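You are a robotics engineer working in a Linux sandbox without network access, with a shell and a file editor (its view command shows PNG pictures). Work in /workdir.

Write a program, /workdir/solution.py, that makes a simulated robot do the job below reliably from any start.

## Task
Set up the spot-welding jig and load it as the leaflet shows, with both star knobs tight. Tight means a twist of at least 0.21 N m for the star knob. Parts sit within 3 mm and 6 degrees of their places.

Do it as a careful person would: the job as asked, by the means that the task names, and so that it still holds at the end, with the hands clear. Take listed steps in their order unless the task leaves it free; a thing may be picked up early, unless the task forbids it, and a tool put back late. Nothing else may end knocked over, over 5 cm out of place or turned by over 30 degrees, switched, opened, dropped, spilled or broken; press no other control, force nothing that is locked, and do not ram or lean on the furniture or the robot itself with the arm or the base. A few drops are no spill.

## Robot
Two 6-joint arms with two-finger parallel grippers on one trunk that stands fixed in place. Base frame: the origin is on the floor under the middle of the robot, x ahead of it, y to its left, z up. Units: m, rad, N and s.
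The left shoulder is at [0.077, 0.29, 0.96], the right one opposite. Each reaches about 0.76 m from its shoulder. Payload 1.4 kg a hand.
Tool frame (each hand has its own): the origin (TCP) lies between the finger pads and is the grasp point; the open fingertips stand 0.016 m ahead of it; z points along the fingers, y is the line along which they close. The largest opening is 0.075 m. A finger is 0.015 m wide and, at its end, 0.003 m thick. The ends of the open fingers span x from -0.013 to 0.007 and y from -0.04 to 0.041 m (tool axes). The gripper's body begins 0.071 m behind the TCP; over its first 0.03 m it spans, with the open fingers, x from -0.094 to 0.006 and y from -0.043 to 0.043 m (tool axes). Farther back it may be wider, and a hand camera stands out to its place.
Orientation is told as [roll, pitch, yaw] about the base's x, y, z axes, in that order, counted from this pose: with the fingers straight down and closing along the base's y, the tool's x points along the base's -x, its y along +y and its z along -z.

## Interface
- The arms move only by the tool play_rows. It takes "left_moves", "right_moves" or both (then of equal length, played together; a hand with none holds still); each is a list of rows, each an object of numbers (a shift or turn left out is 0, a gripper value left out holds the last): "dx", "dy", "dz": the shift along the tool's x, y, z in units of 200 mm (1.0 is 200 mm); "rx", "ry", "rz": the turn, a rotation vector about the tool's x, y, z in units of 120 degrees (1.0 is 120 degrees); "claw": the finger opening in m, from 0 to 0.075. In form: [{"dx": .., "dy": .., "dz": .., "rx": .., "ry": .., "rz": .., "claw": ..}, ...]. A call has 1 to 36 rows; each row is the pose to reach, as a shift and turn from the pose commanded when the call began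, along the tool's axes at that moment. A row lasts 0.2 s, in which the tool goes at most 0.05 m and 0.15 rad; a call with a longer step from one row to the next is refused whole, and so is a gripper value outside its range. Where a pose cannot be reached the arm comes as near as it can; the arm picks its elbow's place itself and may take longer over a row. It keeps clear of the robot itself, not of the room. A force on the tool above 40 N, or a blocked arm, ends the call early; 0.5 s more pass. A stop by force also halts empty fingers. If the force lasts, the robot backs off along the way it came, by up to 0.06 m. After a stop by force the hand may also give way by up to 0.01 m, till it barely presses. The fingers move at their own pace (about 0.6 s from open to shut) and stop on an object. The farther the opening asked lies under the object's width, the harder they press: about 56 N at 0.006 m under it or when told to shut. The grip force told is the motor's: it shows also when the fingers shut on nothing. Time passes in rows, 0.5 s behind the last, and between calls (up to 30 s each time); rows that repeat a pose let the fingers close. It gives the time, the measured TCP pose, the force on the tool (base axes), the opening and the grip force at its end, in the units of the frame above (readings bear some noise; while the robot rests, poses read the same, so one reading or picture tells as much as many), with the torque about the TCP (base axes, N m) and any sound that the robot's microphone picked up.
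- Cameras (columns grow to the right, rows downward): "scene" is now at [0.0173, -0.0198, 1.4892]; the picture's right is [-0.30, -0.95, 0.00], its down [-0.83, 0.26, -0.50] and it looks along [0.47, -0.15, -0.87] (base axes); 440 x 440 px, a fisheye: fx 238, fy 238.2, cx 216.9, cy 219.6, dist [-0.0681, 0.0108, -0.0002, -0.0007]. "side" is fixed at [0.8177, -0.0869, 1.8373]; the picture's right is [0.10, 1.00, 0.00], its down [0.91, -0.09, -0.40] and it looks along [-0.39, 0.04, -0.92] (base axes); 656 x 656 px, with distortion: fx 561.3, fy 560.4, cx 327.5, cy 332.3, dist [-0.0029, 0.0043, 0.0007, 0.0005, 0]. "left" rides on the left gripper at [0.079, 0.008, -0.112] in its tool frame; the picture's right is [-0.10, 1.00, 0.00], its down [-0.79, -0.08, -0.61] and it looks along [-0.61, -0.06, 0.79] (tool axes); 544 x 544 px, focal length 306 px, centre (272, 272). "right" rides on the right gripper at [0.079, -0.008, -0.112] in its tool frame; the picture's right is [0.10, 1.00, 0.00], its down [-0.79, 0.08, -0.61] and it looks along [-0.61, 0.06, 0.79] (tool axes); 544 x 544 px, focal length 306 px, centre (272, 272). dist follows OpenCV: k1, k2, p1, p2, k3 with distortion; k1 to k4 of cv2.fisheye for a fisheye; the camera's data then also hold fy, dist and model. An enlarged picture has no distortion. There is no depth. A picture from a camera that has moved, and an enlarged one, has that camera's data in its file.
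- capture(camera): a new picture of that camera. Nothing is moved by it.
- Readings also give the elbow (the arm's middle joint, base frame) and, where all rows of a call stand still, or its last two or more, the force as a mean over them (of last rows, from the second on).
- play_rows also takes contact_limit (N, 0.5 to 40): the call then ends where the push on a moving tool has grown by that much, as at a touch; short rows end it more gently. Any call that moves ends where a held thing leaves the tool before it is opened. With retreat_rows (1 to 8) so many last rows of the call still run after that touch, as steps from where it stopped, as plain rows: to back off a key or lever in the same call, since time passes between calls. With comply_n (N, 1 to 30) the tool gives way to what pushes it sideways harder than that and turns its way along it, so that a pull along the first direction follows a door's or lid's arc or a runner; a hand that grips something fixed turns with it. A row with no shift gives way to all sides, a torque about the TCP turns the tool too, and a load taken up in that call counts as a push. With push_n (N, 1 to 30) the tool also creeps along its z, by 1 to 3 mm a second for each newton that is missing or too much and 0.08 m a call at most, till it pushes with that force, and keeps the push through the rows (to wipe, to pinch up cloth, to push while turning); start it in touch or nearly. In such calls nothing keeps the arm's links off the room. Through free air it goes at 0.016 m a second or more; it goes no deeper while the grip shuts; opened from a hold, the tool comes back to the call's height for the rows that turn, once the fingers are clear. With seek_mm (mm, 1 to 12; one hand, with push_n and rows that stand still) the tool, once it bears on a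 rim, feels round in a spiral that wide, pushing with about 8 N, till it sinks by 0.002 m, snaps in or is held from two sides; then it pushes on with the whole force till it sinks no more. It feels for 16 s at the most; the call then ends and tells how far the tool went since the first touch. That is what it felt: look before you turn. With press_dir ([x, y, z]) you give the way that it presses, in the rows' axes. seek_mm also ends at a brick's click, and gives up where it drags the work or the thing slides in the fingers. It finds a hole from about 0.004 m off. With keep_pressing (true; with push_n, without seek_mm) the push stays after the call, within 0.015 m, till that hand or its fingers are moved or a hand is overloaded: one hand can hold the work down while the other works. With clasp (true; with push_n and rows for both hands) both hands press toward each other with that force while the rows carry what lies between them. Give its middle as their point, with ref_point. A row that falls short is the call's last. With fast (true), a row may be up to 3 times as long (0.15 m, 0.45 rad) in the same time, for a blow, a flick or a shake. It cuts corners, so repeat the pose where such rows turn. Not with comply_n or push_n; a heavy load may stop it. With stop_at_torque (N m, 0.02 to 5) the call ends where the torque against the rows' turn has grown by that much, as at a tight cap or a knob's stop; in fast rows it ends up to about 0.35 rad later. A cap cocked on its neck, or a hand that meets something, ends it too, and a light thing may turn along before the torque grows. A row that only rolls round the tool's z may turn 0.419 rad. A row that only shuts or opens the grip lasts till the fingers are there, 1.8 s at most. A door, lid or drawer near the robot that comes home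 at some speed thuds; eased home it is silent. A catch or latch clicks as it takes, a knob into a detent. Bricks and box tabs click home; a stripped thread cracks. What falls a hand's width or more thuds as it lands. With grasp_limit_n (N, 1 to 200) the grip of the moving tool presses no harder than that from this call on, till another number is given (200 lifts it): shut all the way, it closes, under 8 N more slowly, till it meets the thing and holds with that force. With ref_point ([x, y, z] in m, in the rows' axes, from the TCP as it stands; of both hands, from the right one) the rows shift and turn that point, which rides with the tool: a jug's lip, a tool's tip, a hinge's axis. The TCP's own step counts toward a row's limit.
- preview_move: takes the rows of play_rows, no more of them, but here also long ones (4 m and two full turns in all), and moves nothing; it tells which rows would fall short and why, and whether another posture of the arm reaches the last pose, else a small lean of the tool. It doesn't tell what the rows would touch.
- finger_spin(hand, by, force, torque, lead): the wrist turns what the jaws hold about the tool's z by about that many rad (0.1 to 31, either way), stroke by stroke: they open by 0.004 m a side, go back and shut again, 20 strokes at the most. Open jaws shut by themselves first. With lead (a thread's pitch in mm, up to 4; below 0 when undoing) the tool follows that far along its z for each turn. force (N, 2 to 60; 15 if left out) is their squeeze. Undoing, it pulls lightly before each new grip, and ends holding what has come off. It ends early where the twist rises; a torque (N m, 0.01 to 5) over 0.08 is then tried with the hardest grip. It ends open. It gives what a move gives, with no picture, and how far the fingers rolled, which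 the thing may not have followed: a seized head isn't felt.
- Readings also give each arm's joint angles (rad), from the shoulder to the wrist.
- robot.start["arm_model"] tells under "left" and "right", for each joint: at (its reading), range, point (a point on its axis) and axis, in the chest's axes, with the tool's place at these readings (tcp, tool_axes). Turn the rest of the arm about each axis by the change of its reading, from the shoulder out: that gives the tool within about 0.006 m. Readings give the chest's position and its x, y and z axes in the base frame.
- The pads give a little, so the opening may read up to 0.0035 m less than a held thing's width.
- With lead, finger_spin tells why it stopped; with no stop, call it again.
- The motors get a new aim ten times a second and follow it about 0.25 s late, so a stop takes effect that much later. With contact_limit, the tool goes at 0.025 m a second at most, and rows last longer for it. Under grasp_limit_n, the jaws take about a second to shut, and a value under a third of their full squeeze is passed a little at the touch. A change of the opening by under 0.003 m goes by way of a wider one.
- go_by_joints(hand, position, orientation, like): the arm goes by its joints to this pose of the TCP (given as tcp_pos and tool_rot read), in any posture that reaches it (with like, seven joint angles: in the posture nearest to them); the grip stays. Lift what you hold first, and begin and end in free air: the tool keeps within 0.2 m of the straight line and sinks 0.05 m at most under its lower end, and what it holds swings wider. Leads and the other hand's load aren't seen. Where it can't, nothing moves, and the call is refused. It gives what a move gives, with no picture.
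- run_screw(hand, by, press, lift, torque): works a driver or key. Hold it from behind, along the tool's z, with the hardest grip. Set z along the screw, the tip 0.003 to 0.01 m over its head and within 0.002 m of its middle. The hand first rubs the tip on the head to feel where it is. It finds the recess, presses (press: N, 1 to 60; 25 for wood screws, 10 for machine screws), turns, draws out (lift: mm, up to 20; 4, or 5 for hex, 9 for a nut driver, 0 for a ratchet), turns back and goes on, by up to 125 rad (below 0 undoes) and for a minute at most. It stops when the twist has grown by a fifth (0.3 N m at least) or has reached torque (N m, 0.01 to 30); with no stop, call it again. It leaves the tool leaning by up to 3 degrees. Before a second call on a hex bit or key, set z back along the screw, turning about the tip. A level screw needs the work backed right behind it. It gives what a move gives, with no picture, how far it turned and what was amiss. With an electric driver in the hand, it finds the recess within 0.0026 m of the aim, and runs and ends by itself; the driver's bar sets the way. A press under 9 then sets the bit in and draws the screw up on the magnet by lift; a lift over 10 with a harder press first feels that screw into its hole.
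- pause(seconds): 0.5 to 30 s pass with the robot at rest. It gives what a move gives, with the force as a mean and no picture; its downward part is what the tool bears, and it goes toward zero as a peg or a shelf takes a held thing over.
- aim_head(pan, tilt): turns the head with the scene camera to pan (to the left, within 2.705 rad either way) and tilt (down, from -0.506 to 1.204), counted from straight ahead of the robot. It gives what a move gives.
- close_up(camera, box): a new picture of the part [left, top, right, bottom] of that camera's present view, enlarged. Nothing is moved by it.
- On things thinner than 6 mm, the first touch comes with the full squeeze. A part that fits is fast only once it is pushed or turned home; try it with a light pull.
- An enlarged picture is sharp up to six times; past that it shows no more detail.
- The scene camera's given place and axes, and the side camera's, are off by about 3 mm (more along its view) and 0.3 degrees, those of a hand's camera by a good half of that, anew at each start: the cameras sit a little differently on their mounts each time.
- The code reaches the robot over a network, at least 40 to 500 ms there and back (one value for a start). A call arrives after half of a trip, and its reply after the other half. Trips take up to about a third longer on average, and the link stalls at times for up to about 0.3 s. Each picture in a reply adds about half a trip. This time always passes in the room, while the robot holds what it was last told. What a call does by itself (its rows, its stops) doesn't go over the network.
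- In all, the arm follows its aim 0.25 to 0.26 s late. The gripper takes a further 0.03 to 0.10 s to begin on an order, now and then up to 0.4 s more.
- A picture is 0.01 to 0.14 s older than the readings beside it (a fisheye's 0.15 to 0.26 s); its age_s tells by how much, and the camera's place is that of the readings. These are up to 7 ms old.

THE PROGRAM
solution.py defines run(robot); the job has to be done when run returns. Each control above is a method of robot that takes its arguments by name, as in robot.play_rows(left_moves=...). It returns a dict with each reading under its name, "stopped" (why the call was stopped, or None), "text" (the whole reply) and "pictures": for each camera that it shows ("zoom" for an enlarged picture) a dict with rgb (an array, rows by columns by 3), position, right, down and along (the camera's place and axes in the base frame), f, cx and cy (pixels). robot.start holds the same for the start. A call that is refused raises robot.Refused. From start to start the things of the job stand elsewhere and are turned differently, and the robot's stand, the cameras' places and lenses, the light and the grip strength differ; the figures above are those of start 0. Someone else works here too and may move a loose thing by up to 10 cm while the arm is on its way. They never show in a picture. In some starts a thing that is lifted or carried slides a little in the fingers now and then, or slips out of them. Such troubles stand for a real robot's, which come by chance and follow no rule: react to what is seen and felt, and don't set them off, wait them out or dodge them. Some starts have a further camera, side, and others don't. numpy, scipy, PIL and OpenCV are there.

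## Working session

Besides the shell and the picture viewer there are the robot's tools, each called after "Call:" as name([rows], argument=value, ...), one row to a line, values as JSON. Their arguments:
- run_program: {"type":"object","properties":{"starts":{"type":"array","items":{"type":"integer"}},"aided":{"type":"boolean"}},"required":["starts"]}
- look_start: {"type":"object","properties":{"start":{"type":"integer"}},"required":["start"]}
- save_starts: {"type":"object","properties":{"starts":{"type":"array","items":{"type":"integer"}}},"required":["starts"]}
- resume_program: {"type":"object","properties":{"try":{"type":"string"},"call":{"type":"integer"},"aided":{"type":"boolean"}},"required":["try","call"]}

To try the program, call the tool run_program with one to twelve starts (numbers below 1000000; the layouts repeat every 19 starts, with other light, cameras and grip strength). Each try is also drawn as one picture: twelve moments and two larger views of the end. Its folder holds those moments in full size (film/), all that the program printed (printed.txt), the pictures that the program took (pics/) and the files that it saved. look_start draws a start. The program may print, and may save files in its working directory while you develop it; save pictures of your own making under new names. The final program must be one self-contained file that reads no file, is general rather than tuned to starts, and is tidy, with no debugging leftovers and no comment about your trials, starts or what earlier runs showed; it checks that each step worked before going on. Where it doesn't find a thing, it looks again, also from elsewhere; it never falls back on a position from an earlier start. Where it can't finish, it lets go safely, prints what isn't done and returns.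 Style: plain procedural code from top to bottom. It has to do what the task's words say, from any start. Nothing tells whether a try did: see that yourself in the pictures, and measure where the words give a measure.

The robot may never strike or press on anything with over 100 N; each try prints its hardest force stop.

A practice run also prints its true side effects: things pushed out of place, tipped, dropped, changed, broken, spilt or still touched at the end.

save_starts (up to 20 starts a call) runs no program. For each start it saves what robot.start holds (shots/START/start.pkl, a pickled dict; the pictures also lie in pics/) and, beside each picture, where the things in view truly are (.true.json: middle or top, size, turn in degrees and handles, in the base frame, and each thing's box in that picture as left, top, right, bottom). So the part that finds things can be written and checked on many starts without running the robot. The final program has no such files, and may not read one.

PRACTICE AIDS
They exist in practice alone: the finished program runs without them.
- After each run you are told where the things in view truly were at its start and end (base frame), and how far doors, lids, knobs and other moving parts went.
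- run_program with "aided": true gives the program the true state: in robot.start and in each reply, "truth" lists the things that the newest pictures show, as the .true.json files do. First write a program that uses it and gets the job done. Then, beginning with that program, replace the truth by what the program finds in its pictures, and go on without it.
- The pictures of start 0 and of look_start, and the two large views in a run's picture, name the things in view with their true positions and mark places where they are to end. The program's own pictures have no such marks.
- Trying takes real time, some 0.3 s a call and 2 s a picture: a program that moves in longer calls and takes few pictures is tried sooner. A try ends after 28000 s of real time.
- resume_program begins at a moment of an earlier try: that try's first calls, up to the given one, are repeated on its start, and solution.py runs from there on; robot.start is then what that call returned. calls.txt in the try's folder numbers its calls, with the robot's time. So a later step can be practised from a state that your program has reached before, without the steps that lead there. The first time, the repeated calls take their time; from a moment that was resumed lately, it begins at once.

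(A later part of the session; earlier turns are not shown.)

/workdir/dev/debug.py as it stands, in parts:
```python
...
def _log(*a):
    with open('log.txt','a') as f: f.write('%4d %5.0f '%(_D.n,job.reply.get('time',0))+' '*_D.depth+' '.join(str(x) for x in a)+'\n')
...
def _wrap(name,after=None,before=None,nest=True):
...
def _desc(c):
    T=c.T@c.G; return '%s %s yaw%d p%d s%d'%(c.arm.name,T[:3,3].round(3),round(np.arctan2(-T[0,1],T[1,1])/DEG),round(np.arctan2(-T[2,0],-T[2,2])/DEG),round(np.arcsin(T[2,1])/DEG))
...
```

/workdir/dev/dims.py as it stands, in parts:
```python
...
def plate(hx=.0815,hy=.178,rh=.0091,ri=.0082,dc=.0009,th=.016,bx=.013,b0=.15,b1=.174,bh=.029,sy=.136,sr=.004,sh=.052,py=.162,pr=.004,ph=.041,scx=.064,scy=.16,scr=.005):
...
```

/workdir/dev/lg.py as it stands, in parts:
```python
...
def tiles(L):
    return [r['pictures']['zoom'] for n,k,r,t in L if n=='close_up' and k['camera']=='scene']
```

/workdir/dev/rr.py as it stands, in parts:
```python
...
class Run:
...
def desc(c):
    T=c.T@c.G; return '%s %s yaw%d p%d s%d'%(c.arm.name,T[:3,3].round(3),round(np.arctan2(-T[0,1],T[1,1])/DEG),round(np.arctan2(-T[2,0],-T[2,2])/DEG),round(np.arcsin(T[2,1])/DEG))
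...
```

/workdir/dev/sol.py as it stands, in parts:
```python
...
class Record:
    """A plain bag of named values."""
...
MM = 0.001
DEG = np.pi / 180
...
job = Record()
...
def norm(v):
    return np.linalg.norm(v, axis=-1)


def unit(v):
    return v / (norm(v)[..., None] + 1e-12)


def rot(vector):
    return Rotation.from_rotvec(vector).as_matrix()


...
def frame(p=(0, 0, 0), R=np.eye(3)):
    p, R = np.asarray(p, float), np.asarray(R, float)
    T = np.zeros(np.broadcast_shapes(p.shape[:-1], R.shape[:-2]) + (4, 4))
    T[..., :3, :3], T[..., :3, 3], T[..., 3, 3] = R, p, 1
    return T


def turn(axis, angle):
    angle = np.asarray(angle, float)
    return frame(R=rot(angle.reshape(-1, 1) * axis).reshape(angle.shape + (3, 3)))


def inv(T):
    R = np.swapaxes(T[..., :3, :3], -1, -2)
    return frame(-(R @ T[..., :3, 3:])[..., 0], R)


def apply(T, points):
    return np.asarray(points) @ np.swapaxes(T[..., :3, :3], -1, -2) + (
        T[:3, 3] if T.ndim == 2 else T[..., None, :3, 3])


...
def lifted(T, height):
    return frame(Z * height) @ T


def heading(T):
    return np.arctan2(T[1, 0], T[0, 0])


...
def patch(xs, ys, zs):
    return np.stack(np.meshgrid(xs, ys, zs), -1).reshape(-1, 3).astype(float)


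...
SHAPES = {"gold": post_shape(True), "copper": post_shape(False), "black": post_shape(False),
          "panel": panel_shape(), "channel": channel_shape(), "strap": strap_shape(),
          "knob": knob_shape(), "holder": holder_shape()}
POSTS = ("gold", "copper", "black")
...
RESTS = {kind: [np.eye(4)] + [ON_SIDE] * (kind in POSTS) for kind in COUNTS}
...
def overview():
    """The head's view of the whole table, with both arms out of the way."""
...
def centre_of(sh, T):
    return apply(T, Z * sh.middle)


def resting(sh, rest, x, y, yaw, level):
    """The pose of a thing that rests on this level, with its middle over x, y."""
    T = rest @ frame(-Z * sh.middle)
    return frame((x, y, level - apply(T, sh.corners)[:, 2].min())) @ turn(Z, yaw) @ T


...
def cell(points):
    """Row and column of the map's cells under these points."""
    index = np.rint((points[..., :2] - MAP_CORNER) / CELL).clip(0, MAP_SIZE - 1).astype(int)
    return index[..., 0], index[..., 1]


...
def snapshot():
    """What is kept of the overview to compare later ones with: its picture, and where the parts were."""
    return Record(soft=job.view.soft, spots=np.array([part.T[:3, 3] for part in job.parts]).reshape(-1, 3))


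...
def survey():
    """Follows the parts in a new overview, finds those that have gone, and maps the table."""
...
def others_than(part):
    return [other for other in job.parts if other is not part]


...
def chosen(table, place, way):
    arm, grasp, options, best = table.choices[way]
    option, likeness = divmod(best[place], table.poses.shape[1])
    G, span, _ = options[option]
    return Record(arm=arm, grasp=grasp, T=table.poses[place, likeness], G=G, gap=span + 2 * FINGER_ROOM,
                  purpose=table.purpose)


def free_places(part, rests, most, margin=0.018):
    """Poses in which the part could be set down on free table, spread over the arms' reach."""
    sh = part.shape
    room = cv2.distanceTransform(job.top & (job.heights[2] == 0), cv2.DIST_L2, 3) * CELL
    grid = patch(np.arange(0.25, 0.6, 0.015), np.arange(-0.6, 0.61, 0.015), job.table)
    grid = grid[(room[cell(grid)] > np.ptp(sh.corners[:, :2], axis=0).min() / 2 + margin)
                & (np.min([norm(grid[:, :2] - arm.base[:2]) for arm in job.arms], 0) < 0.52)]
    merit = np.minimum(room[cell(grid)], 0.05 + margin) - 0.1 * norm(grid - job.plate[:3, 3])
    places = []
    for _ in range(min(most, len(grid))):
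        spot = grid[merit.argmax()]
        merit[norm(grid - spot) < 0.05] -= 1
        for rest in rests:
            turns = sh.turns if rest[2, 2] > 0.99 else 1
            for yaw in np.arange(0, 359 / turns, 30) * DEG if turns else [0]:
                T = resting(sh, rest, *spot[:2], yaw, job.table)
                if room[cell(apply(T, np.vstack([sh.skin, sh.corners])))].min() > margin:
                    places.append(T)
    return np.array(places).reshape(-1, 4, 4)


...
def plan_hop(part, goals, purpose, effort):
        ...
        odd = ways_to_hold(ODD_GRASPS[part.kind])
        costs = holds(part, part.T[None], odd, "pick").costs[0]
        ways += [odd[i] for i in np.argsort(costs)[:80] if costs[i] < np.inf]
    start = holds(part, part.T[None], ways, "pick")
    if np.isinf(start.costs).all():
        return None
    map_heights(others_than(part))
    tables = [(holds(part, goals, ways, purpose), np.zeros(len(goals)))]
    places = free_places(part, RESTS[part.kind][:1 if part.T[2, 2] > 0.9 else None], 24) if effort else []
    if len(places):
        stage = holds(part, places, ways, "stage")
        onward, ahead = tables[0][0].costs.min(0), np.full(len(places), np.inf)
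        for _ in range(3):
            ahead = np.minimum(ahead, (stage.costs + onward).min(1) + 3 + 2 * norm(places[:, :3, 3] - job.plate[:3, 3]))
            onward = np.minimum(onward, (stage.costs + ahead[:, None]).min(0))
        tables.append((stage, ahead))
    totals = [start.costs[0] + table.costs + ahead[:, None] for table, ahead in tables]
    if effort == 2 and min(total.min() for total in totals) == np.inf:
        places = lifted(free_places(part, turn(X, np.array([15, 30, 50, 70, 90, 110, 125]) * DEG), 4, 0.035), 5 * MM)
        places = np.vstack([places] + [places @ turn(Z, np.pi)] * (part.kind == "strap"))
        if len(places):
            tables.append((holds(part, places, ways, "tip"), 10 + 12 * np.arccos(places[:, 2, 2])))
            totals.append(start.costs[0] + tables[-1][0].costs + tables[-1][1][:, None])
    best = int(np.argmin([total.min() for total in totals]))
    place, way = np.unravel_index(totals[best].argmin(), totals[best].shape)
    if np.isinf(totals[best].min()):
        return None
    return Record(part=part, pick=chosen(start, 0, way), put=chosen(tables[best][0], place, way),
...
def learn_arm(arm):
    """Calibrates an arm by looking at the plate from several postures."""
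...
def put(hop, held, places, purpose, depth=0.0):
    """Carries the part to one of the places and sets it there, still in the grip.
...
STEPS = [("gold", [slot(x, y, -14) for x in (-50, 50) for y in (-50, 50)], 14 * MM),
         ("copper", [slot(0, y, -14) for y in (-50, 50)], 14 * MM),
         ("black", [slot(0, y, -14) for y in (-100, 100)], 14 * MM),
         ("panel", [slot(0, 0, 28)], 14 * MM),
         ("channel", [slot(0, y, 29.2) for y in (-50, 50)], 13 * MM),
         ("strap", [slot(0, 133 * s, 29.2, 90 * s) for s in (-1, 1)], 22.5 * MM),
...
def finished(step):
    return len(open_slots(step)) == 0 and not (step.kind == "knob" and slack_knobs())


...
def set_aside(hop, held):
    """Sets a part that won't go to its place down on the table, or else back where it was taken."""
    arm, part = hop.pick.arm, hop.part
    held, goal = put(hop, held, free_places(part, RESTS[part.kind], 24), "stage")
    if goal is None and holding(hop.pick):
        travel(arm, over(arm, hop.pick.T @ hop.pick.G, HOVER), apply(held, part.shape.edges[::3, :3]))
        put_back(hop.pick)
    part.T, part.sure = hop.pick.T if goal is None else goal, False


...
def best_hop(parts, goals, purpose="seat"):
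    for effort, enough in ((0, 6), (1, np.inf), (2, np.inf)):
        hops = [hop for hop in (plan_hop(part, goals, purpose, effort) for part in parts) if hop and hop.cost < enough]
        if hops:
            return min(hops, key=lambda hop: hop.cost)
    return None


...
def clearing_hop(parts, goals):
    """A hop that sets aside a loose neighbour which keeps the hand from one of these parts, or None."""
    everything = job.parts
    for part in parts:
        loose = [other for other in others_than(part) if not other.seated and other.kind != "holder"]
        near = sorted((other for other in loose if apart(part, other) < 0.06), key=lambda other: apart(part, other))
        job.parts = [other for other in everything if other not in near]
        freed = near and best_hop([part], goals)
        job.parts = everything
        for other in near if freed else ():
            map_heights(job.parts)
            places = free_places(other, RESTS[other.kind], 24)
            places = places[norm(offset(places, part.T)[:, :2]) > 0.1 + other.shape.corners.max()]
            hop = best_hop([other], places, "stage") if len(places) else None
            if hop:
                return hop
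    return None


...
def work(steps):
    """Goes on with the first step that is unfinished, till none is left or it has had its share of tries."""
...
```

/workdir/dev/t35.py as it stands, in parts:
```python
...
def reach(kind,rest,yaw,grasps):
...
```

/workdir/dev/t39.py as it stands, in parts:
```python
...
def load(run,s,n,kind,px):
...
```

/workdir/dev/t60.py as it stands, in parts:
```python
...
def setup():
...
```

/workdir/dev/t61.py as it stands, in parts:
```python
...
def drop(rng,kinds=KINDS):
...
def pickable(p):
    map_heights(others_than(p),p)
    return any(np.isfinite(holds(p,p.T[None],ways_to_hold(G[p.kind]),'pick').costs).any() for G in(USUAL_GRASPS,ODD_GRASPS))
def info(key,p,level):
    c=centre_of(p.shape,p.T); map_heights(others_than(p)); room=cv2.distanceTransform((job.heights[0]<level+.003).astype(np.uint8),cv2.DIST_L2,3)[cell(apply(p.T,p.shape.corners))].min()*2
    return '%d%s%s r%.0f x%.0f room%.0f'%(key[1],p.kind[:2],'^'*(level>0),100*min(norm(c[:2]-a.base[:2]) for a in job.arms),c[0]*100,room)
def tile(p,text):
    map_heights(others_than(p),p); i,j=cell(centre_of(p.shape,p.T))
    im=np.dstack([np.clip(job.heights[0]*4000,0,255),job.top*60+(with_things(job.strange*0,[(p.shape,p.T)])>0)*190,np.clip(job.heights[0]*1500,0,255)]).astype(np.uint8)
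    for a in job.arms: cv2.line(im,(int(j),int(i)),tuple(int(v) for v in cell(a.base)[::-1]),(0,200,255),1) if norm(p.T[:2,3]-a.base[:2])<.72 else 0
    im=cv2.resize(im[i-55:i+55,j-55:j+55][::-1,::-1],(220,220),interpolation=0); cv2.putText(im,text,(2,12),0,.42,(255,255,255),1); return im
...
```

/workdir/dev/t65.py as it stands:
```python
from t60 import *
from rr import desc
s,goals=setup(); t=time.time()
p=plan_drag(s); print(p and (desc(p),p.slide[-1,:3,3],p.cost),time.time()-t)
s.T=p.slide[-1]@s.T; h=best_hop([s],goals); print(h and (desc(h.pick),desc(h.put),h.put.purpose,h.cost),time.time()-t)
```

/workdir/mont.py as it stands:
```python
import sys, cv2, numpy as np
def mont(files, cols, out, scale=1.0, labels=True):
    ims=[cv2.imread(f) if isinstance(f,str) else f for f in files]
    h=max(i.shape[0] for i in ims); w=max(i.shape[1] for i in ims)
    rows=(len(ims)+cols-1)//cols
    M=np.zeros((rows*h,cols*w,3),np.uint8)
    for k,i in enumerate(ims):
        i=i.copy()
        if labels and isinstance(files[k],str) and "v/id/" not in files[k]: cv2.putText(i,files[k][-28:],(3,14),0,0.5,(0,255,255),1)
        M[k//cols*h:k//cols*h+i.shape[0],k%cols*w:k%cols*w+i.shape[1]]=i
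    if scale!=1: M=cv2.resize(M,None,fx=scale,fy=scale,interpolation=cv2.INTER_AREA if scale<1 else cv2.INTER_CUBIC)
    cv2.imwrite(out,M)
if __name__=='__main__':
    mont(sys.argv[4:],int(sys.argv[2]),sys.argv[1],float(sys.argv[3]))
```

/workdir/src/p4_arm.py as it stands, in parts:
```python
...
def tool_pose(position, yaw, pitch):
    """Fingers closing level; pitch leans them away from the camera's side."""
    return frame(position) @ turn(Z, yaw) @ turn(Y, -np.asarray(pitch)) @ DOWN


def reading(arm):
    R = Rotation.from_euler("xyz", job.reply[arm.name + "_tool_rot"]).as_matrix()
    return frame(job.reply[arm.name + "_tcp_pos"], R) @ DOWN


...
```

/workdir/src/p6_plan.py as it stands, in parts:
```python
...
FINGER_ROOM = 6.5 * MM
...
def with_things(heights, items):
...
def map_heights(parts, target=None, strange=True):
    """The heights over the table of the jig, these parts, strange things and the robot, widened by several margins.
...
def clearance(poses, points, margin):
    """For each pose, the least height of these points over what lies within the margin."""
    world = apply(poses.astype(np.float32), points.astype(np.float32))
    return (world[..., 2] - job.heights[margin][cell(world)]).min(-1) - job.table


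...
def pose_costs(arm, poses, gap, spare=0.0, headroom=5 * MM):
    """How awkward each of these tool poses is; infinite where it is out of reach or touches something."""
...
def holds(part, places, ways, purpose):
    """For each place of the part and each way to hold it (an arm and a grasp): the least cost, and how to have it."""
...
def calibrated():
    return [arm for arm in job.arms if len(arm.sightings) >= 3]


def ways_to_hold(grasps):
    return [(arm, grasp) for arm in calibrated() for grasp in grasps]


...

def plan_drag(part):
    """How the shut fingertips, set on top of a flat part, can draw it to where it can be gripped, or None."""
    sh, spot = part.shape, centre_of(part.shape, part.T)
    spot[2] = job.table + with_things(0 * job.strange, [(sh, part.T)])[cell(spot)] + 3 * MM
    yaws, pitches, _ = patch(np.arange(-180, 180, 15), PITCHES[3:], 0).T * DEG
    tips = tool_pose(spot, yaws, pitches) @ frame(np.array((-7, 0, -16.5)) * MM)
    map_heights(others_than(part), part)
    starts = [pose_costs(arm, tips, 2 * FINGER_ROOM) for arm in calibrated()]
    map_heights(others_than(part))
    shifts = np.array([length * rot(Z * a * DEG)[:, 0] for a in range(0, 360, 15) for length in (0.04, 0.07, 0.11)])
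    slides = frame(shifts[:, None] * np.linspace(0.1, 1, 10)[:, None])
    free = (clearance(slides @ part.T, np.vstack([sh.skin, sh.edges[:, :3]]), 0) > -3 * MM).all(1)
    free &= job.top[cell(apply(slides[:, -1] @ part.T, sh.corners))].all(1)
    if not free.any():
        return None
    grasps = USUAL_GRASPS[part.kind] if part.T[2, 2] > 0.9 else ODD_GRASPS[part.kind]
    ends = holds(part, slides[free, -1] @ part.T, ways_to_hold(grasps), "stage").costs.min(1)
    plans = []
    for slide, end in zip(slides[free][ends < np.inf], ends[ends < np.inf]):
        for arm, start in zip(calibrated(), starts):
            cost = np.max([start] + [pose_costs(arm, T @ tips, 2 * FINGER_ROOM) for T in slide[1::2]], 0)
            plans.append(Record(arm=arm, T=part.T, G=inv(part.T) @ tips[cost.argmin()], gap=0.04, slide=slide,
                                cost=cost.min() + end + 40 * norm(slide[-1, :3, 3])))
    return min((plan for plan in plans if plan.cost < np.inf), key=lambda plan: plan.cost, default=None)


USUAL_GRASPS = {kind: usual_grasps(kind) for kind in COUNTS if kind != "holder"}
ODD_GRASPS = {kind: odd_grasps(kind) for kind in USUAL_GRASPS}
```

Call:
run_program(starts=[5,7,15], aided=true)

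```text
start 5: the program ran to its end; ended at 264 s after 109 calls; force stops 0; side effects: none; picture: runs/029_start5/film.png
truly, at the start (base frame, m): locating post middle [0.319, 0.23, 0.768], turned 103.0 degrees; locating post middle [0.559, 0.191, 0.768], turned 116.0 degrees; locating post middle [0.563, 0.063, 0.768], turned -156.0 degrees; locating post middle [0.629, 0.439, 0.768], turned 29.0 degrees; rest post middle [0.499, 0.506, 0.761], turned 160.0 degrees; rest post middle [0.349, 0.51, 0.761], turned -150.0 degrees; backing post middle [0.293, 0.375, 0.761], turned -89.0 degrees; backing post middle [0.473, 0.303, 0.753], turned 0.0 degrees; ribbed panel middle [0.387, -0.231, 0.75], turned 104.0 degrees; steel channel middle [0.581, -0.191, 0.751], turned -71.0 degrees; clamp strap middle [0.631, 0.155, 0.746], turned -77.0 degrees; steel channel middle [0.638, -0.325, 0.751], turned 151.0 degrees; clamp strap middle [0.329, 0.12, 0.746], turned -99.0 degrees; star knob middle [0.279, 0.314, 0.749], turned 12.0 degrees; star knob middle [0.439, 0.503, 0.749], turned 59.0 degrees; blue post holder middle [0.44, 0.375, 0.749], turned -90.0 degrees
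truly, at the end (base frame, m): locating post middle [0.319, 0.23, 0.768], turned 103.0 degrees; locating post middle [0.559, 0.191, 0.768], turned 116.0 degrees; locating post middle [0.563, 0.063, 0.768], turned -156.0 degrees; locating post middle [0.629, 0.439, 0.768], turned 29.0 degrees; rest post middle [0.475, 0.461, 0.761], turned 140.0 degrees; rest post middle [0.349, 0.51, 0.761], turned -150.0 degrees; backing post middle [0.293, 0.375, 0.761], turned -89.0 degrees; backing post middle [0.473, 0.303, 0.753], turned 0.0 degrees; ribbed panel middle [0.387, -0.231, 0.75], turned 104.0 degrees; steel channel middle [0.581, -0.191, 0.751], turned -71.0 degrees; clamp strap middle [0.598, 0.154, 0.746], turned -79.0 degrees; steel channel middle [0.608, -0.321, 0.751], turned 151.0 degrees; clamp strap middle [0.342, 0.141, 0.746], turned -100.0 degrees; star knob middle [0.274, 0.316, 0.749], turned 11.0 degrees; star knob middle [0.396, 0.48, 0.749], turned 58.0 degrees
drag strap left [0.62 0.15 0.77] yaw0 p50 s0 [-0.04 -0.01  0.  ] ([0.631, 0.155, 0.746], -77.0) -> ([0.598, 0.154, 0.746], -79.0) [-0.03 -0.    0.  ]
drag knob left [0.43 0.51 0.77] yaw-15 p50 s0 [-0.04 -0.02  0.  ] ([0.439, 0.503, 0.749], 59.0) -> ([0.396, 0.48, 0.749], 58.0) [-0.04 -0.02  0.  ]
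drag channel right [ 0.63 -0.33  0.76] yaw60 p44 s0 [-0.05  0.    0.  ] ([0.638, -0.325, 0.751], 151.0) -> ([0.608, -0.321, 0.751], 151.0) [-0.03  0.    0.  ]
drag strap left [0.33 0.12 0.77] yaw-30 p10 s0 [0.02 0.04 0.  ] ([0.329, 0.12, 0.746], -99.0) -> ([0.342, 0.141, 0.746], -100.0) [0.01 0.02 0.  ]
drag knob left [0.28 0.31 0.77] yaw-30 p10 s0 [0.04 0.01 0.  ] ([0.279, 0.314, 0.749], 12.0) -> ([0.274, 0.316, 0.749], 11.0) [-0.01  0.    0.  ]
Not done: gold, copper, black, panel, channel, strap, knob

start 7: the program ran to its end; ended at 261 s after 101 calls; force stops 0; side effects: none; picture: runs/029_start7/film.png
truly, at the start (base frame, m): locating post middle [0.372, 0.553, 0.768], turned -34.0 degrees; locating post middle [0.47, 0.656, 0.768], turned 29.0 degrees; locating post middle [0.36, 0.303, 0.768], turned 155.0 degrees; locating post middle [0.535, 0.613, 0.768], turned 110.0 degrees; rest post middle [0.496, 0.552, 0.761], turned -88.0 degrees; rest post middle [0.49, 0.401, 0.752], turned -2.0 degrees; backing post middle [0.298, 0.582, 0.761], turned 62.0 degrees; backing post middle [0.308, 0.279, 0.761], turned 168.0 degrees; ribbed panel middle [0.401, -0.128, 0.75], turned -90.0 degrees; steel channel middle [0.601, 0.119, 0.751], turned 23.0 degrees; clamp strap middle [0.299, 0.169, 0.746], turned -165.0 degrees; steel channel middle [0.652, -0.115, 0.751], turned -177.0 degrees; clamp strap middle [0.591, -0.001, 0.746], turned 11.0 degrees; star knob middle [0.623, 0.305, 0.749], turned 63.0 degrees; star knob middle [0.277, 0.469, 0.749], turned -89.0 degrees; blue post holder middle [0.44, 0.476, 0.749], turned -90.0 degrees
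truly, at the end (base frame, m): locating post middle [0.372, 0.553, 0.768], turned -34.0 degrees; locating post middle [0.47, 0.656, 0.768], turned 29.0 degrees; locating post middle [0.36, 0.303, 0.768], turned 155.0 degrees; locating post middle [0.535, 0.613, 0.768], turned 110.0 degrees; rest post middle [0.496, 0.552, 0.761], turned -88.0 degrees; rest post middle [0.49, 0.401, 0.752], turned -2.0 degrees; backing post middle [0.298, 0.582, 0.761], turned 62.0 degrees; backing post middle [0.308, 0.279, 0.761], turned 168.0 degrees; ribbed panel middle [0.401, -0.128, 0.75], turned -90.0 degrees; steel channel middle [0.601, 0.119, 0.751], turned 23.0 degrees; clamp strap middle [0.301, 0.164, 0.746], turned -166.0 degrees; steel channel middle [0.652, -0.115, 0.751], turned -177.0 degrees; clamp strap middle [0.553, -0.024, 0.746], turned 12.0 degrees; star knob middle [0.577, 0.306, 0.749], turned 63.0 degrees; star knob middle [0.293, 0.452, 0.749], turned -89.0 degrees; blue post holder middle [0.44, 0.476, 0.749], turned -90.0 degrees
drag strap right [0.59 0.   0.78] yaw15 p50 s0 [-0.04 -0.03  0.  ] ([0.591, -0.001, 0.746], 11.0) -> ([0.553, -0.024, 0.746], 12.0) [-0.04 -0.02  0.  ]
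drag knob left [0.62 0.31 0.79] yaw15 p50 s0 [-0.05 -0.    0.  ] ([0.623, 0.305, 0.749], 63.0) -> ([0.577, 0.306, 0.749], 63.0) [-0.05  0.    0.  ]
drag strap left [0.31 0.17 0.78] yaw-30 p10 s0 [ 0.02 -0.04  0.  ] ([0.299, 0.169, 0.746], -165.0) -> ([0.301, 0.164, 0.746], -166.0) [ 0.   -0.01  0.  ]
drag knob left [0.28 0.47 0.79] yaw30 p10 s0 [ 0.03 -0.03  0.  ] ([0.277, 0.469, 0.749], -89.0) -> ([0.293, 0.452, 0.749], -89.0) [ 0.02 -0.02  0.  ]
Not done: gold, copper, black, panel, channel, strap, knob

start 15: the program ran to its end; ended at 251 s after 100 calls; force stops 0; side effects: none; picture: runs/029_start15/film.png
truly, at the start (base frame, m): locating post middle [0.584, -0.188, 0.768], turned 13.0 degrees; locating post middle [0.303, -0.327, 0.768], turned -124.0 degrees; locating post middle [0.461, 0.182, 0.768], turned 106.0 degrees; locating post middle [0.637, 0.214, 0.768], turned 54.0 degrees; rest post middle [0.582, 0.226, 0.761], turned -7.0 degrees; rest post middle [0.462, 0.237, 0.761], turned -175.0 degrees; backing post middle [0.298, -0.14, 0.761], turned -39.0 degrees; backing post middle [0.594, 0.046, 0.761], turned -111.0 degrees; ribbed panel middle [0.352, -0.559, 0.75], turned -87.0 degrees; steel channel middle [0.553, -0.427, 0.751], turned -85.0 degrees; clamp strap middle [0.314, -0.061, 0.746], turned 14.0 degrees; steel channel middle [0.526, -0.551, 0.751], turned 73.0 degrees; clamp strap middle [0.292, -0.391, 0.746], turned -171.0 degrees; star knob middle [0.339, 0.203, 0.749], turned 97.0 degrees; star knob middle [0.606, 0.161, 0.749], turned -7.0 degrees; blue post holder middle [0.44, 0.075, 0.749], turned -90.0 degrees
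truly, at the end (base frame, m): locating post middle [0.584, -0.188, 0.768], turned 13.0 degrees; locating post middle [0.303, -0.327, 0.768], turned -124.0 degrees; locating post middle [0.461, 0.182, 0.768], turned 106.0 degrees; locating post middle [0.637, 0.214, 0.768], turned 54.0 degrees; rest post middle [0.582, 0.226, 0.761], turned -7.0 degrees; rest post middle [0.462, 0.237, 0.761], turned -175.0 degrees; backing post middle [0.319, -0.217, 0.753], turned 15.0 degrees; backing post middle [0.594, 0.046, 0.761], turned -111.0 degrees; ribbed panel middle [0.352, -0.559, 0.75], turned -87.0 degrees; steel channel middle [0.553, -0.427, 0.751], turned -85.0 degrees; clamp strap middle [0.291, -0.078, 0.746], turned 15.0 degrees; steel channel middle [0.526, -0.551, 0.751], turned 73.0 degrees; clamp strap middle [0.293, -0.393, 0.746], turned -171.0 degrees; star knob middle [0.347, 0.229, 0.749], turned 98.0 degrees; star knob middle [0.612, 0.16, 0.749], turned -8.0 degrees
drag strap left [ 0.31 -0.06  0.77] yaw-90 p50 s0 [-0.03 -0.03  0.  ] ([0.314, -0.061, 0.746], 14.0) -> ([0.291, -0.078, 0.746], 15.0) [-0.02 -0.02  0.  ]
drag knob left [0.6  0.15 0.78] yaw30 p50 s0 [-0.05  0.01  0.  ] ([0.606, 0.161, 0.749], -7.0) -> ([0.612, 0.16, 0.749], -8.0) [ 0.01 -0.    0.  ]
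drag strap right [ 0.3  -0.4   0.78] yaw-15 p10 s0 [ 0.03 -0.03  0.  ] ([0.292, -0.391, 0.746], -171.0) -> ([0.293, -0.393, 0.746], -171.0) [ 0. -0.  0.]
drag knob left [0.34 0.2  0.78] yaw-15 p10 s0 [0.01 0.04 0.  ] ([0.339, 0.203, 0.749], 97.0) -> ([0.347, 0.229, 0.749], 98.0) [0.01 0.03 0.  ]
Not done: gold, copper, black, panel, channel, strap, knob
```

```bash
cd /workdir; for s in 15 5; do echo == $s; grep -v "jig \|sway" runs/029_start$s/log.txt | awk '/NOTE drag/{f=1} f' | cut -c1-150; done; ls runs/029_start15/dbg | grep survey
```

```text
== 15
  52   123 NOTE drag strap left [ 0.31 -0.06  0.77] yaw-90 p50 s0 [-0.03 -0.03  0.  ]
  54   136 played True [ 0.31 -0.05  0.81] [1.5, -1.9, -1.3]
  56   137 look strap [ 0.7 -3.  -0.9  0.   0.1  0. ] share 0.82 n 170 slack 0.89
  57   139  played True [ 0.31 -0.05  0.81] [1.1, -1.4, -1.2]
  57   139 fingers 0 -> 0.0 40.3
  58   146 played True [ 0.29 -0.08  0.77] [1.1, 1.3, 4.8]
  59   148  played True [ 0.29 -0.07  0.81] [0.2, 0.1, -1.8]
  61   159   played True [0.08 0.55 0.99] [0.8, 0.4, 0.1]
  65   159 survey lack [] str?1.36 cop?0.88
  65   159 NOTE drag knob left [0.6  0.15 0.78] yaw30 p50 s0 [-0.05  0.01  0.  ]
  67   173 played True [0.6  0.15 0.83] [-3.1, 2.1, 0.4]
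  69   174 look knob [-1.1  0.5 -0.7  0.1 -0.  -0.1] share 0.88 n 143 slack 0.40
  70   176  played True [0.6  0.15 0.83] [-1.1, 1.0, 1.5]
  70   176 fingers 0 -> 0.1 40.1
  71   182 played True [0.54 0.17 0.76] [4.0, -1.6, -0.8]
  72   185  played True [0.54 0.17 0.8 ] [-0.3, 0.4, -0.8]
  74   195   played True [0.08 0.55 0.99] [0.0, -0.3, 1.1]
  78   195 survey lack [] str?1.36 cop?0.88 kno?1.21
  78   195 NOTE drag strap right [ 0.3  -0.4   0.78] yaw-15 p10 s0 [ 0.03 -0.03  0.  ]
  79   204 played True [ 0.3  -0.4   0.82] [0.1, 0.2, 2.0]
  81   205 look strap [ 0.7 -0.6 -1.4 -0.1 -0.  -0.3] share 0.85 n 186 slack 0.70
  82   207  played True [ 0.3  -0.4   0.82] [-0.1, -0.3, 1.9]
  82   207 fingers 0 -> 0.0 40.0
  83   214 played True [ 0.3  -0.4   0.77] [-3.4, 3.3, 7.0]
  84   216  played True [ 0.3  -0.4   0.82] [0.4, 1.0, -1.1]
  85   221   played True [ 0.08 -0.55  0.99] [0.6, -0.6, -0.7]
  89   221 survey lack [] str?1.36 cop?0.88 kno?1.21 str?1.33
  89   221 NOTE drag knob left [0.34 0.2  0.78] yaw-15 p10 s0 [0.01 0.04 0.  ]
  90   232 played True [0.34 0.2  0.82] [2.7, -0.5, -0.6]
  92   233 look knob [ 0.7  0.1 -1.   0.   0.1  0.3] share 0.96 n 165 slack 0.92
  93   235  played True [0.34 0.2  0.82] [1.5, 0.2, -0.4]
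  93   235 fingers 0 -> 0.1 39.5
  94   241 played True [0.35 0.23 0.77] [-2.0, -0.8, 3.2]
  95   244  played True [0.35 0.23 0.82] [-0.9, -0.8, -1.4]
  96   251   played True [0.08 0.55 0.99] [0.1, 0.0, 0.7]
 100   251 survey lack [] str?1.36 cop?0.88 kno?1.21 str?1.33 kno?1.19
 100   251 END real 219
== 5
  52   117 NOTE drag strap left [0.62 0.15 0.77] yaw0 p50 s0 [-0.04 -0.01  0.  ]
  54   129 played True [0.62 0.16 0.82] [-2.2, 1.4, 1.1]
  56   130 look strap [ 1.4 -0.8 -0.4  0.1 -0.1  0.2] share 0.83 n 165 slack 0.54
  57   132  played True [0.62 0.16 0.82] [-0.7, 0.0, 1.8]
  57   132 fingers 0 -> 0.0 43.8
  58   138 played True [0.59 0.15 0.76] [4.0, -0.3, 3.1]
  59   141  played True [0.58 0.15 0.8 ] [0.1, -0.1, -1.4]
  61   150   played True [0.08 0.55 0.99] [-0.2, 1.3, 0.7]
  65   150 survey lack [] str?1.27
  65   150 NOTE drag knob left [0.43 0.51 0.77] yaw-15 p50 s0 [-0.04 -0.02  0.  ]
  66   159 played True [0.43 0.51 0.82] [0.7, 1.0, 1.3]
  68   160 look knob [-0.  -1.5  0.5  0.1  0.   0.8] share 0.95 n 145 slack 0.85
  69   162  played True [0.43 0.51 0.82] [0.3, -0.6, 1.3]
  69   162 fingers 0 -> 0.0 43.9
  70   169 played True [0.39 0.48 0.77] [2.4, 2.3, 2.9]
  71   171  played True [0.39 0.48 0.81] [0.3, -0.5, -2.0]
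  72   177   played True [0.08 0.55 0.99] [-0.4, -0.8, -2.3]
  76   177 survey lack [] str?1.27 kno?1.17 bla?1.22
  76   177 NOTE drag channel right [ 0.63 -0.33  0.76] yaw60 p44 s0 [-0.05  0.    0.  ]
  77   188 played True [ 0.63 -0.34  0.81] [-6.5, 1.5, 0.2]
  79   189 look channel [ 2.6  3.1 -0.4  0.2 -0.8 -0. ] share 1.00 n 176 slack 0.08
  80   191  played True [ 0.63 -0.33  0.81] [-5.3, 2.1, 0.3]
  80   191 fingers 0 -> 0.0 43.6
  81   198 played True [ 0.6  -0.33  0.76] [4.5, -0.1, 3.5]
  82   200  played True [ 0.59 -0.33  0.8 ] [-0.3, 0.4, -1.0]
  83   208   played True [ 0.08 -0.55  0.99] [0.3, 1.4, -1.2]
  87   208 survey lack [] str?1.27 kno?1.17 bla?1.22 cha?1.19
  87   208 NOTE drag strap left [0.33 0.12 0.77] yaw-30 p10 s0 [0.02 0.04 0.  ]
  88   218 played True [0.33 0.12 0.82] [0.9, 0.3, 1.6]
  90   219 look strap [ 0.5 -0.4 -0.5  0.1  0.1  0. ] share 0.91 n 186 slack 0.96
  91   221  played True [0.33 0.12 0.82] [-0.9, 0.8, 0.5]
  91   221 fingers 0 -> 0.0 43.3
  92   227 played True [0.34 0.14 0.76] [0.8, -2.8, 4.0]
  93   230  played True [0.34 0.14 0.81] [0.3, -0.1, -1.7]
  94   237   played True [0.08 0.55 0.99] [-0.7, -1.5, -1.0]
  98   237 survey lack [] str?1.27 kno?1.17 bla?1.22 cha?1.19 str?1.32
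  98   237 NOTE drag knob left [0.28 0.31 0.77] yaw-30 p10 s0 [0.04 0.01 0.  ]
  99   246 played True [0.28 0.31 0.82] [2.7, -0.6, -0.1]
 101   247 look knob [-0.2  0.  -0.9  0.1  0.1 -0.2] share 0.96 n 163 slack 0.54
 102   249  played True [0.28 0.31 0.82] [1.3, 0.5, -0.7]
 102   249 fingers 0 -> 0.2 43.3
 103   256 played True [0.3  0.32 0.77] [-2.8, -2.1, 8.4]
 104   258  played True [0.3  0.32 0.81] [0.0, -0.1, -2.7]
 105   264   played True [0.08 0.55 0.99] [0.5, 0.8, -0.6]
 109   264 survey lack [] str?1.27 kno?1.17 bla?1.22 cha?1.19 str?1.32 kno?1.19
 109   264 END real 235
0011_001_survey.jpg
0052_012_survey.jpg
0065_014_survey.jpg
0078_016_survey.jpg
0089_018_survey.jpg
0100_020_survey.jpg
```

```bash
cd /workdir/dev; cat > t66.py <<'E'
from rr import *
for s,name in((15,'backing post'),(5,'rest post')):
    R=Run(29,s); last=None
    for n,nm,k,r,p in R.calls:
        for t in r.get('truth',[]):
            if t['name']==name and norm(np.array(t['centre'][:2])-{15:(.3,-.17),5:(.49,.48)}[s])<.08 and t['centre']!=last:
                last=t['centre']; print(s,n,nm,last,np.round(r.get('left_tcp_pos',0),2),np.round(r.get('right_tcp_pos',0),2))
E
python3 t66.py
```

```text
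15 1 aim_head [0.298, -0.14, 0.761] [0.31 0.38 0.98] [ 0.29 -0.26  0.98]
15 59 play_rows [0.319, -0.217, 0.753] [ 0.29 -0.08  0.81] [ 0.08 -0.56  0.99]
5 1 aim_head [0.499, 0.506, 0.761] [0.29 0.27 0.99] [ 0.27 -0.03  0.99]
5 70 play_rows [0.475, 0.461, 0.761] [0.38 0.5  0.78] [ 0.08 -0.55  0.99]
```

```bash
cd /workdir; python3 - <<'E'
p='src/p6_plan.py'; s=open(p).read()
a=s.index('def plan_drag'); b=s.index('USUAL_GRASPS = {kind')
s=s[:a]+'''def free_slides(part):
    """Straight ways, each as a row of shifts, along which the part could slide over the table."""
    shifts = np.array([length * rot(Z * a * DEG)[:, 0] for a in range(0, 360, 15) for length in (0.04, 0.07, 0.11)])
    slides, sh = frame(shifts[:, None] * np.linspace(0.1, 1, 10)[:, None]), part.shape
    free = (clearance(slides @ part.T, np.vstack([sh.skin, sh.edges[:, :3]]), 0) > -3 * MM).all(1)
    return slides[free & job.top[cell(apply(slides[:, -1] @ part.T, sh.corners))].all(1)]


def plan_drag(part):
    """How the shut fingertips, set on a flat part just beyond its middle, can draw it to where it can be gripped.

    The hand leans and pulls, for the soft wrist would bend if it pushed. Gives None if there is no such way.
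    """
    spot = centre_of(part.shape, part.T)
    spot[2] = job.table + with_things(0 * job.strange, [(part.shape, part.T)])[cell(spot)] + 3 * MM
    yaws, pitches, _ = patch(np.arange(-180, 180, 15), np.arange(30, 57, 5), 0).T * DEG
    tips = frame(spot) @ turn(Z, yaws) @ tool_pose(X * 6 * MM, 0, pitches) @ frame(np.array((-7, 0, -16.5)) * MM)
    map_heights(others_than(part), part)
    starts = [pose_costs(arm, tips, 2 * FINGER_ROOM) for arm in calibrated()]
    map_heights(others_than(part))
    slides, plans = free_slides(part), []
    ways = ways_to_hold((USUAL_GRASPS if part.T[2, 2] > 0.9 else ODD_GRASPS)[part.kind])
    ends = holds(part, slides[:, -1] @ part.T, ways, "stage").costs.min(1) if len(slides) and ways else ()
    for slide, end in zip(slides, ends):
        shift = slide[-1, :3, 3]
        for arm, start in zip(calibrated(), starts):
            cost = np.max([start] + [pose_costs(arm, T @ tips, 2 * FINGER_ROOM) for T in slide[1::2]], 0)
            cost += end + 40 * norm(shift) + 6 * tips[:, :3, 2] @ unit(shift)
            plans.append(Record(arm=arm, T=part.T, G=inv(part.T) @ tips[cost.argmin()], gap=0.04, slide=slide,
                                cost=cost.min()))
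    return min((plan for plan in plans if plan.cost < np.inf), key=lambda plan: plan.cost, default=None)


'''+s[b:]
open(p,'w').write(s)
E
python3 build.py; cd dev; export OMP_NUM_THREADS=1; python3 t65.py
cat > t67.py <<'E'
from t61 import *
# do drags solve the landings that had no pick? (landing pattern of the last t61 run)
for i in map(int,sys.argv[1:]):
    key,p,goals,level=drop(np.random.default_rng(i)); t=time.time(); pl=plan_drag(p); out=info(key,p,level)
    if pl:
        d=(desc(pl),pl.slide[-1,:2,3]); p.T=pl.slide[-1]@p.T; h=best_hop([p],goals); print(i,out,'up%.0f'%p.T[2,2],d,h and (h.put.purpose,round(h.cost,1)),'%.0fs'%(time.time()-t),flush=True)
    else: print(i,out,None)
E
python3 t67.py 4078 4079 4190 4262
cat > mk1012.py <<'E'
from t60 import *
import base64
s,goals=setup(); job.parts.remove(s)
for a in job.arms: a.sightings=[]; a.astray=True
st=dict(plate=job.plate,table=job.table,levelling=job.levelling,lens=json.load(open('/workdir/runs/028_start1012/pics/000_scene.json')),
        parts=[{'rating':1.0,**{k:v for k,v in vars(q).items() if k!='shape'}} for q in job.parts],arms=[dict(vars(a)) for a in job.arms])
open('/workdir/dev/_res.py','w').write('''
_wrap('plan_drag',lambda p,part:_log('NOTE drag',part.kind,p and (_desc(p),p.slide[-1,:3,3].round(3))))
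def _run(robot):
    import base64
    st=_pk.loads(base64.b64decode(%r)); vars(job).update(st); job.robot,job.reply=robot,robot.start
    job.parts=[Record(**q,shape=SHAPES[q['kind']]) for q in st['parts']]; job.arms=[Record(**a) for a in st['arms']]
    job.failures,job.heights,job.whole,job.held,job.handled=[],{},{},None,None
    for a in job.arms: a.aim=reading(a); a.parked=True
    job.view=overview(); job.audited=snapshot(); survey()
    for a in job.arms: learn_arm(a)
    survey()
    steps=[Record(kind=kind, slots=job.plate @ np.array(slots), depth=depth, tries=0, searches=0) for kind, slots, depth in STEPS]
    work(steps); print([s.kind for s in steps if not finished(s)])
'''%base64.b64encode(pickle.dumps(st)))
E
python3 mk1012.py; cd ..; python3 build.py dev/debug.py dev/_res.py
```

```text
True [0.46 0.1  0.75]
('left [0.67 0.19 0.77] yaw-30 p50 s0', array([-0.1 ,  0.05,  0.  ]), np.float64(6.2000420606059095)) 0.9510729312896729
('left [0.57 0.28 0.76] yaw-93 p20 s0', 'left [ 0.46 -0.    0.8 ] yaw-90 p20 s0', 'seat', np.float64(4.5348803723789555)) 2.0277698040008545
4078 40kn r60 x52 room136 up-1 ('left [0.52 0.68 0.78] yaw45 p50 s0', array([-0.03, -0.03])) ('tip', np.float64(47.2)) 5s
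4079 53kn r59 x64 room92 up-1 ('left [0.64 0.18 0.77] yaw-15 p50 s0', array([-0.04,  0.01])) None 4s
4190 53kn r61 x64 room71 up-1 ('left [0.63 0.11 0.77] yaw-15 p50 s0', array([-0.07,  0.02])) None 4s
4262 31kn r57 x54 room74 up-1 ('left [0.54 0.61 0.77] yaw30 p50 s0', array([-0.03, -0.02])) ('tip', np.float64(45.8)) 5s
True [0.46 0.1  0.75]
```

```bash
cd /workdir/dev; export OMP_NUM_THREADS=1; cat > t68.py <<'E'
from t61 import *
for i in map(int,sys.argv[1:]):
    key,p,goals,level=drop(np.random.default_rng(i)); pl=plan_drag(p); p.T=pl.slide[-1]@p.T; print(p.T[:3,3],job.plate[:3,3])
    map_heights(others_than(p),p); ways=ways_to_hold(ODD_GRASPS['knob']); t=holds(p,p.T[None],ways,'pick'); c=t.costs[0]
    print(np.isfinite(c).sum(),[(desc(chosen(t,0,i)),round(c[i],1)) for i in np.argsort(c)[:4] if c[i]<np.inf])
    map_heights(others_than(p)); pl=free_places(p,turn(X,np.array([15,30,50,70,90,110,125])*DEG),4,.035); print(np.unique(np.round([centre_of(p.shape,T)[:2] for T in pl],3),axis=0).tolist())
E
python3 t68.py 4079 4190
```

```text
[0.6  0.19 0.75] [ 0.46 -0.19  0.76]
2 [('left [0.6  0.2  0.76] yaw-52 p20 s0', np.float64(4.8)), ('left [0.6  0.2  0.76] yaw-52 p20 s0', np.float64(4.8))]
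[[0.34, -0.45], [0.4, -0.465], [0.46, -0.465], [0.52, -0.465]]
[0.57 0.13 0.75] [ 0.46 -0.19  0.76]
2 [('left [0.56 0.13 0.76] yaw13 p20 s0', np.float64(4.3)), ('left [0.56 0.13 0.76] yaw13 p20 s0', np.float64(4.3))]
[[0.34, -0.45], [0.4, -0.465], [0.46, -0.465], [0.52, -0.465]]
```

```bash
cd /workdir; python3 - <<'E'
p='src/p6_plan.py'; s=open(p).read()
s=s.replace('''def free_places(part, rests, most, margin=0.018):
    """Poses in which the part could be set down on free table, spread over the arms' reach."""''','''def free_places(part, rests, arms, most=24, margin=0.018):
    """Poses in which the part could be set down on free table, spread over the reach of these arms."""''')
s=s.replace("for arm in job.arms], 0) < 0.52)]","for arm in arms], 0) < 0.52)]")
s=s.replace("free_places(part, RESTS[part.kind][:1 if part.T[2, 2] > 0.9 else None], 24) if effort","free_places(part, RESTS[part.kind][:1 if part.T[2, 2] > 0.9 else None], job.arms) if effort")
s=s.replace('''        places = lifted(free_places(part, turn(X, np.array([15, 30, 50, 70, 90, 110, 125]) * DEG), 4, 0.035), 5 * MM)
''','''        arm, leans = ways[start.costs.argmin()][0], turn(X, np.array([15, 30, 50, 70, 90, 110, 125]) * DEG)
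        places = lifted(free_places(part, leans, [arm], 5, 0.035), 5 * MM)
''')
open(p,'w').write(s)
p='src/p7_act.py'; s=open(p).read()
s=s.replace("free_places(part, RESTS[part.kind], 24)","free_places(part, RESTS[part.kind], [arm])").replace("free_places(other, RESTS[other.kind], 24)","free_places(other, RESTS[other.kind], job.arms)")
open(p,'w').write(s)
E
grep -n "free_places" src/*; python3 build.py; cd dev; export OMP_NUM_THREADS=1; python3 t67.py 4079 4190
cat > t69.py <<'E'
from t61 import *
# whole plans for parts that lie the wrong way near their pick spot: t69.py SEED SECONDS
def odd(rng):
    while True:
        key,p,goals,level=drop(rng,['gold','copper','black','knob','knob','channel','strap'])
        c=centre_of(p.shape,p.T); yaw=rng.uniform(0,6.3) if p.kind in POSTS+('knob',) else heading(p.T)
        rest={'knob':turn(X,np.pi),'strap':turn(X,np.pi/2),'channel':turn(X,rng.choice([.5,1,-.5])*np.pi)}.get(p.kind,p.T if p.kind=='gold' or rng.random()<.7 else turn(X,np.pi))
        if rest is not p.T: p.T=resting(p.shape,rest,*c[:2],yaw,job.table+level)
        return key,p,goals,level
if __name__=='__main__':
  t0=time.time(); i=int(sys.argv[1]); tiles=[]; n=0
  while time.time()-t0<float(sys.argv[2]):
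    key,p,goals,level=odd(np.random.default_rng(i)); out=info(key,p,level)+' up%.0f'%p.T[2,2]; t=time.time(); n+=1; how=''
    for _ in range(3):
        h=best_hop([p],goals)
        if h: how+='H'; break
        if clearing_hop([p],goals): how+='C'; break
        pl=None if p.kind in POSTS else plan_drag(p)
        if not pl: how+='-'; break
        how+='d'; p.T=pl.slide[-1]@p.T
    if how!='H': print(i,out,how,'pick' if pickable(p) else 'nopick','%.0fs'%(time.time()-t),flush=True)
    if how[-1] in '-d': tiles.append(tile(p,'%d:%s'%(i,out)))
    i+=1
  print(n,'samples'); pickle.dump(tiles,open(f'/workdir/v/tiles{sys.argv[1]}.pkl','wb'))
E
cp sol.py /workdir/v/sol_keep.py; cd ..; python3 build.py dev/debug.py dev/_res.py; cd dev
(nohup python3 t69.py 6000 1100 > ../v/o1.txt 2>&1 &)
```

```text
src/p6_plan.py:192:def free_places(part, rests, arms, most=24, margin=0.018):
src/p6_plan.py:237:    places = free_places(part, RESTS[part.kind][:1 if part.T[2, 2] > 0.9 else None], job.arms) if effort else []
src/p6_plan.py:248:        places = lifted(free_places(part, leans, [arm], 5, 0.035), 5 * MM)
src/p7_act.py:547:    held, goal = put(hop, held, free_places(part, RESTS[part.kind], [arm]), "stage")
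src/p7_act.py:620:            places = free_places(other, RESTS[other.kind], job.arms)
4079 53kn r59 x64 room92 up-1 ('left [0.64 0.18 0.77] yaw-15 p50 s0', array([-0.04,  0.01])) ('tip', np.float64(46.2)) 4s
4190 53kn r61 x64 room71 up-1 ('left [0.63 0.11 0.77] yaw-15 p50 s0', array([-0.07,  0.02])) ('tip', np.float64(45.6)) 4s
```

Call:
resume_program(try="028_start1012", call=426, aided=false)

```text
start 1012: the program ran to its end; ended at 1421 s after 188 calls; force stops 0; side effects: none; picture: runs/030_start1012/film.png
truly, at the start (base frame, m): locating post middle [0.319, 0.23, 0.768], turned 103.0 degrees; locating post middle [0.559, 0.191, 0.768], turned 116.0 degrees; locating post middle [0.563, 0.063, 0.768], turned -156.0 degrees; locating post middle [0.629, 0.439, 0.768], turned 29.0 degrees; rest post middle [0.499, 0.506, 0.761], turned 160.0 degrees; rest post middle [0.349, 0.51, 0.761], turned -150.0 degrees; backing post middle [0.293, 0.375, 0.761], turned -89.0 degrees; backing post middle [0.473, 0.303, 0.753], turned 0.0 degrees; ribbed panel middle [0.387, -0.231, 0.75], turned 104.0 degrees; steel channel middle [0.581, -0.191, 0.751], turned -71.0 degrees; clamp strap middle [0.631, 0.155, 0.746], turned -77.0 degrees; steel channel middle [0.638, -0.325, 0.751], turned 151.0 degrees; clamp strap middle [0.329, 0.12, 0.746], turned -99.0 degrees; star knob middle [0.279, 0.314, 0.749], turned 12.0 degrees; star knob middle [0.439, 0.503, 0.749], turned 59.0 degrees; blue post holder middle [0.44, 0.375, 0.749], turned -90.0 degrees
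truly, at the end (base frame, m): locating post middle [0.41, 0.15, 0.772], turned -3.0 degrees; locating post middle [0.41, 0.05, 0.772], turned 115.0 degrees; locating post middle [0.51, 0.15, 0.772], turned -126.0 degrees; locating post middle [0.51, 0.05, 0.772], turned -46.0 degrees; rest post middle [0.46, 0.0, 0.765], turned 56.0 degrees; rest post middle [0.46, 0.2, 0.765], turned -2.0 degrees; ribbed panel middle [0.46, 0.1, 0.796], turned 90.0 degrees; steel channel middle [0.46, 0.049, 0.799], turned -90.0 degrees; clamp strap middle [0.679, 0.192, 0.746], turned -102.0 degrees; steel channel middle [0.46, 0.15, 0.799], turned 90.0 degrees; clamp strap middle [0.46, 0.233, 0.794], turned 90.0 degrees; star knob middle [0.279, 0.314, 0.749], turned 12.0 degrees; star knob middle [0.439, 0.503, 0.749], turned 59.0 degrees
['strap', 'knob']
```

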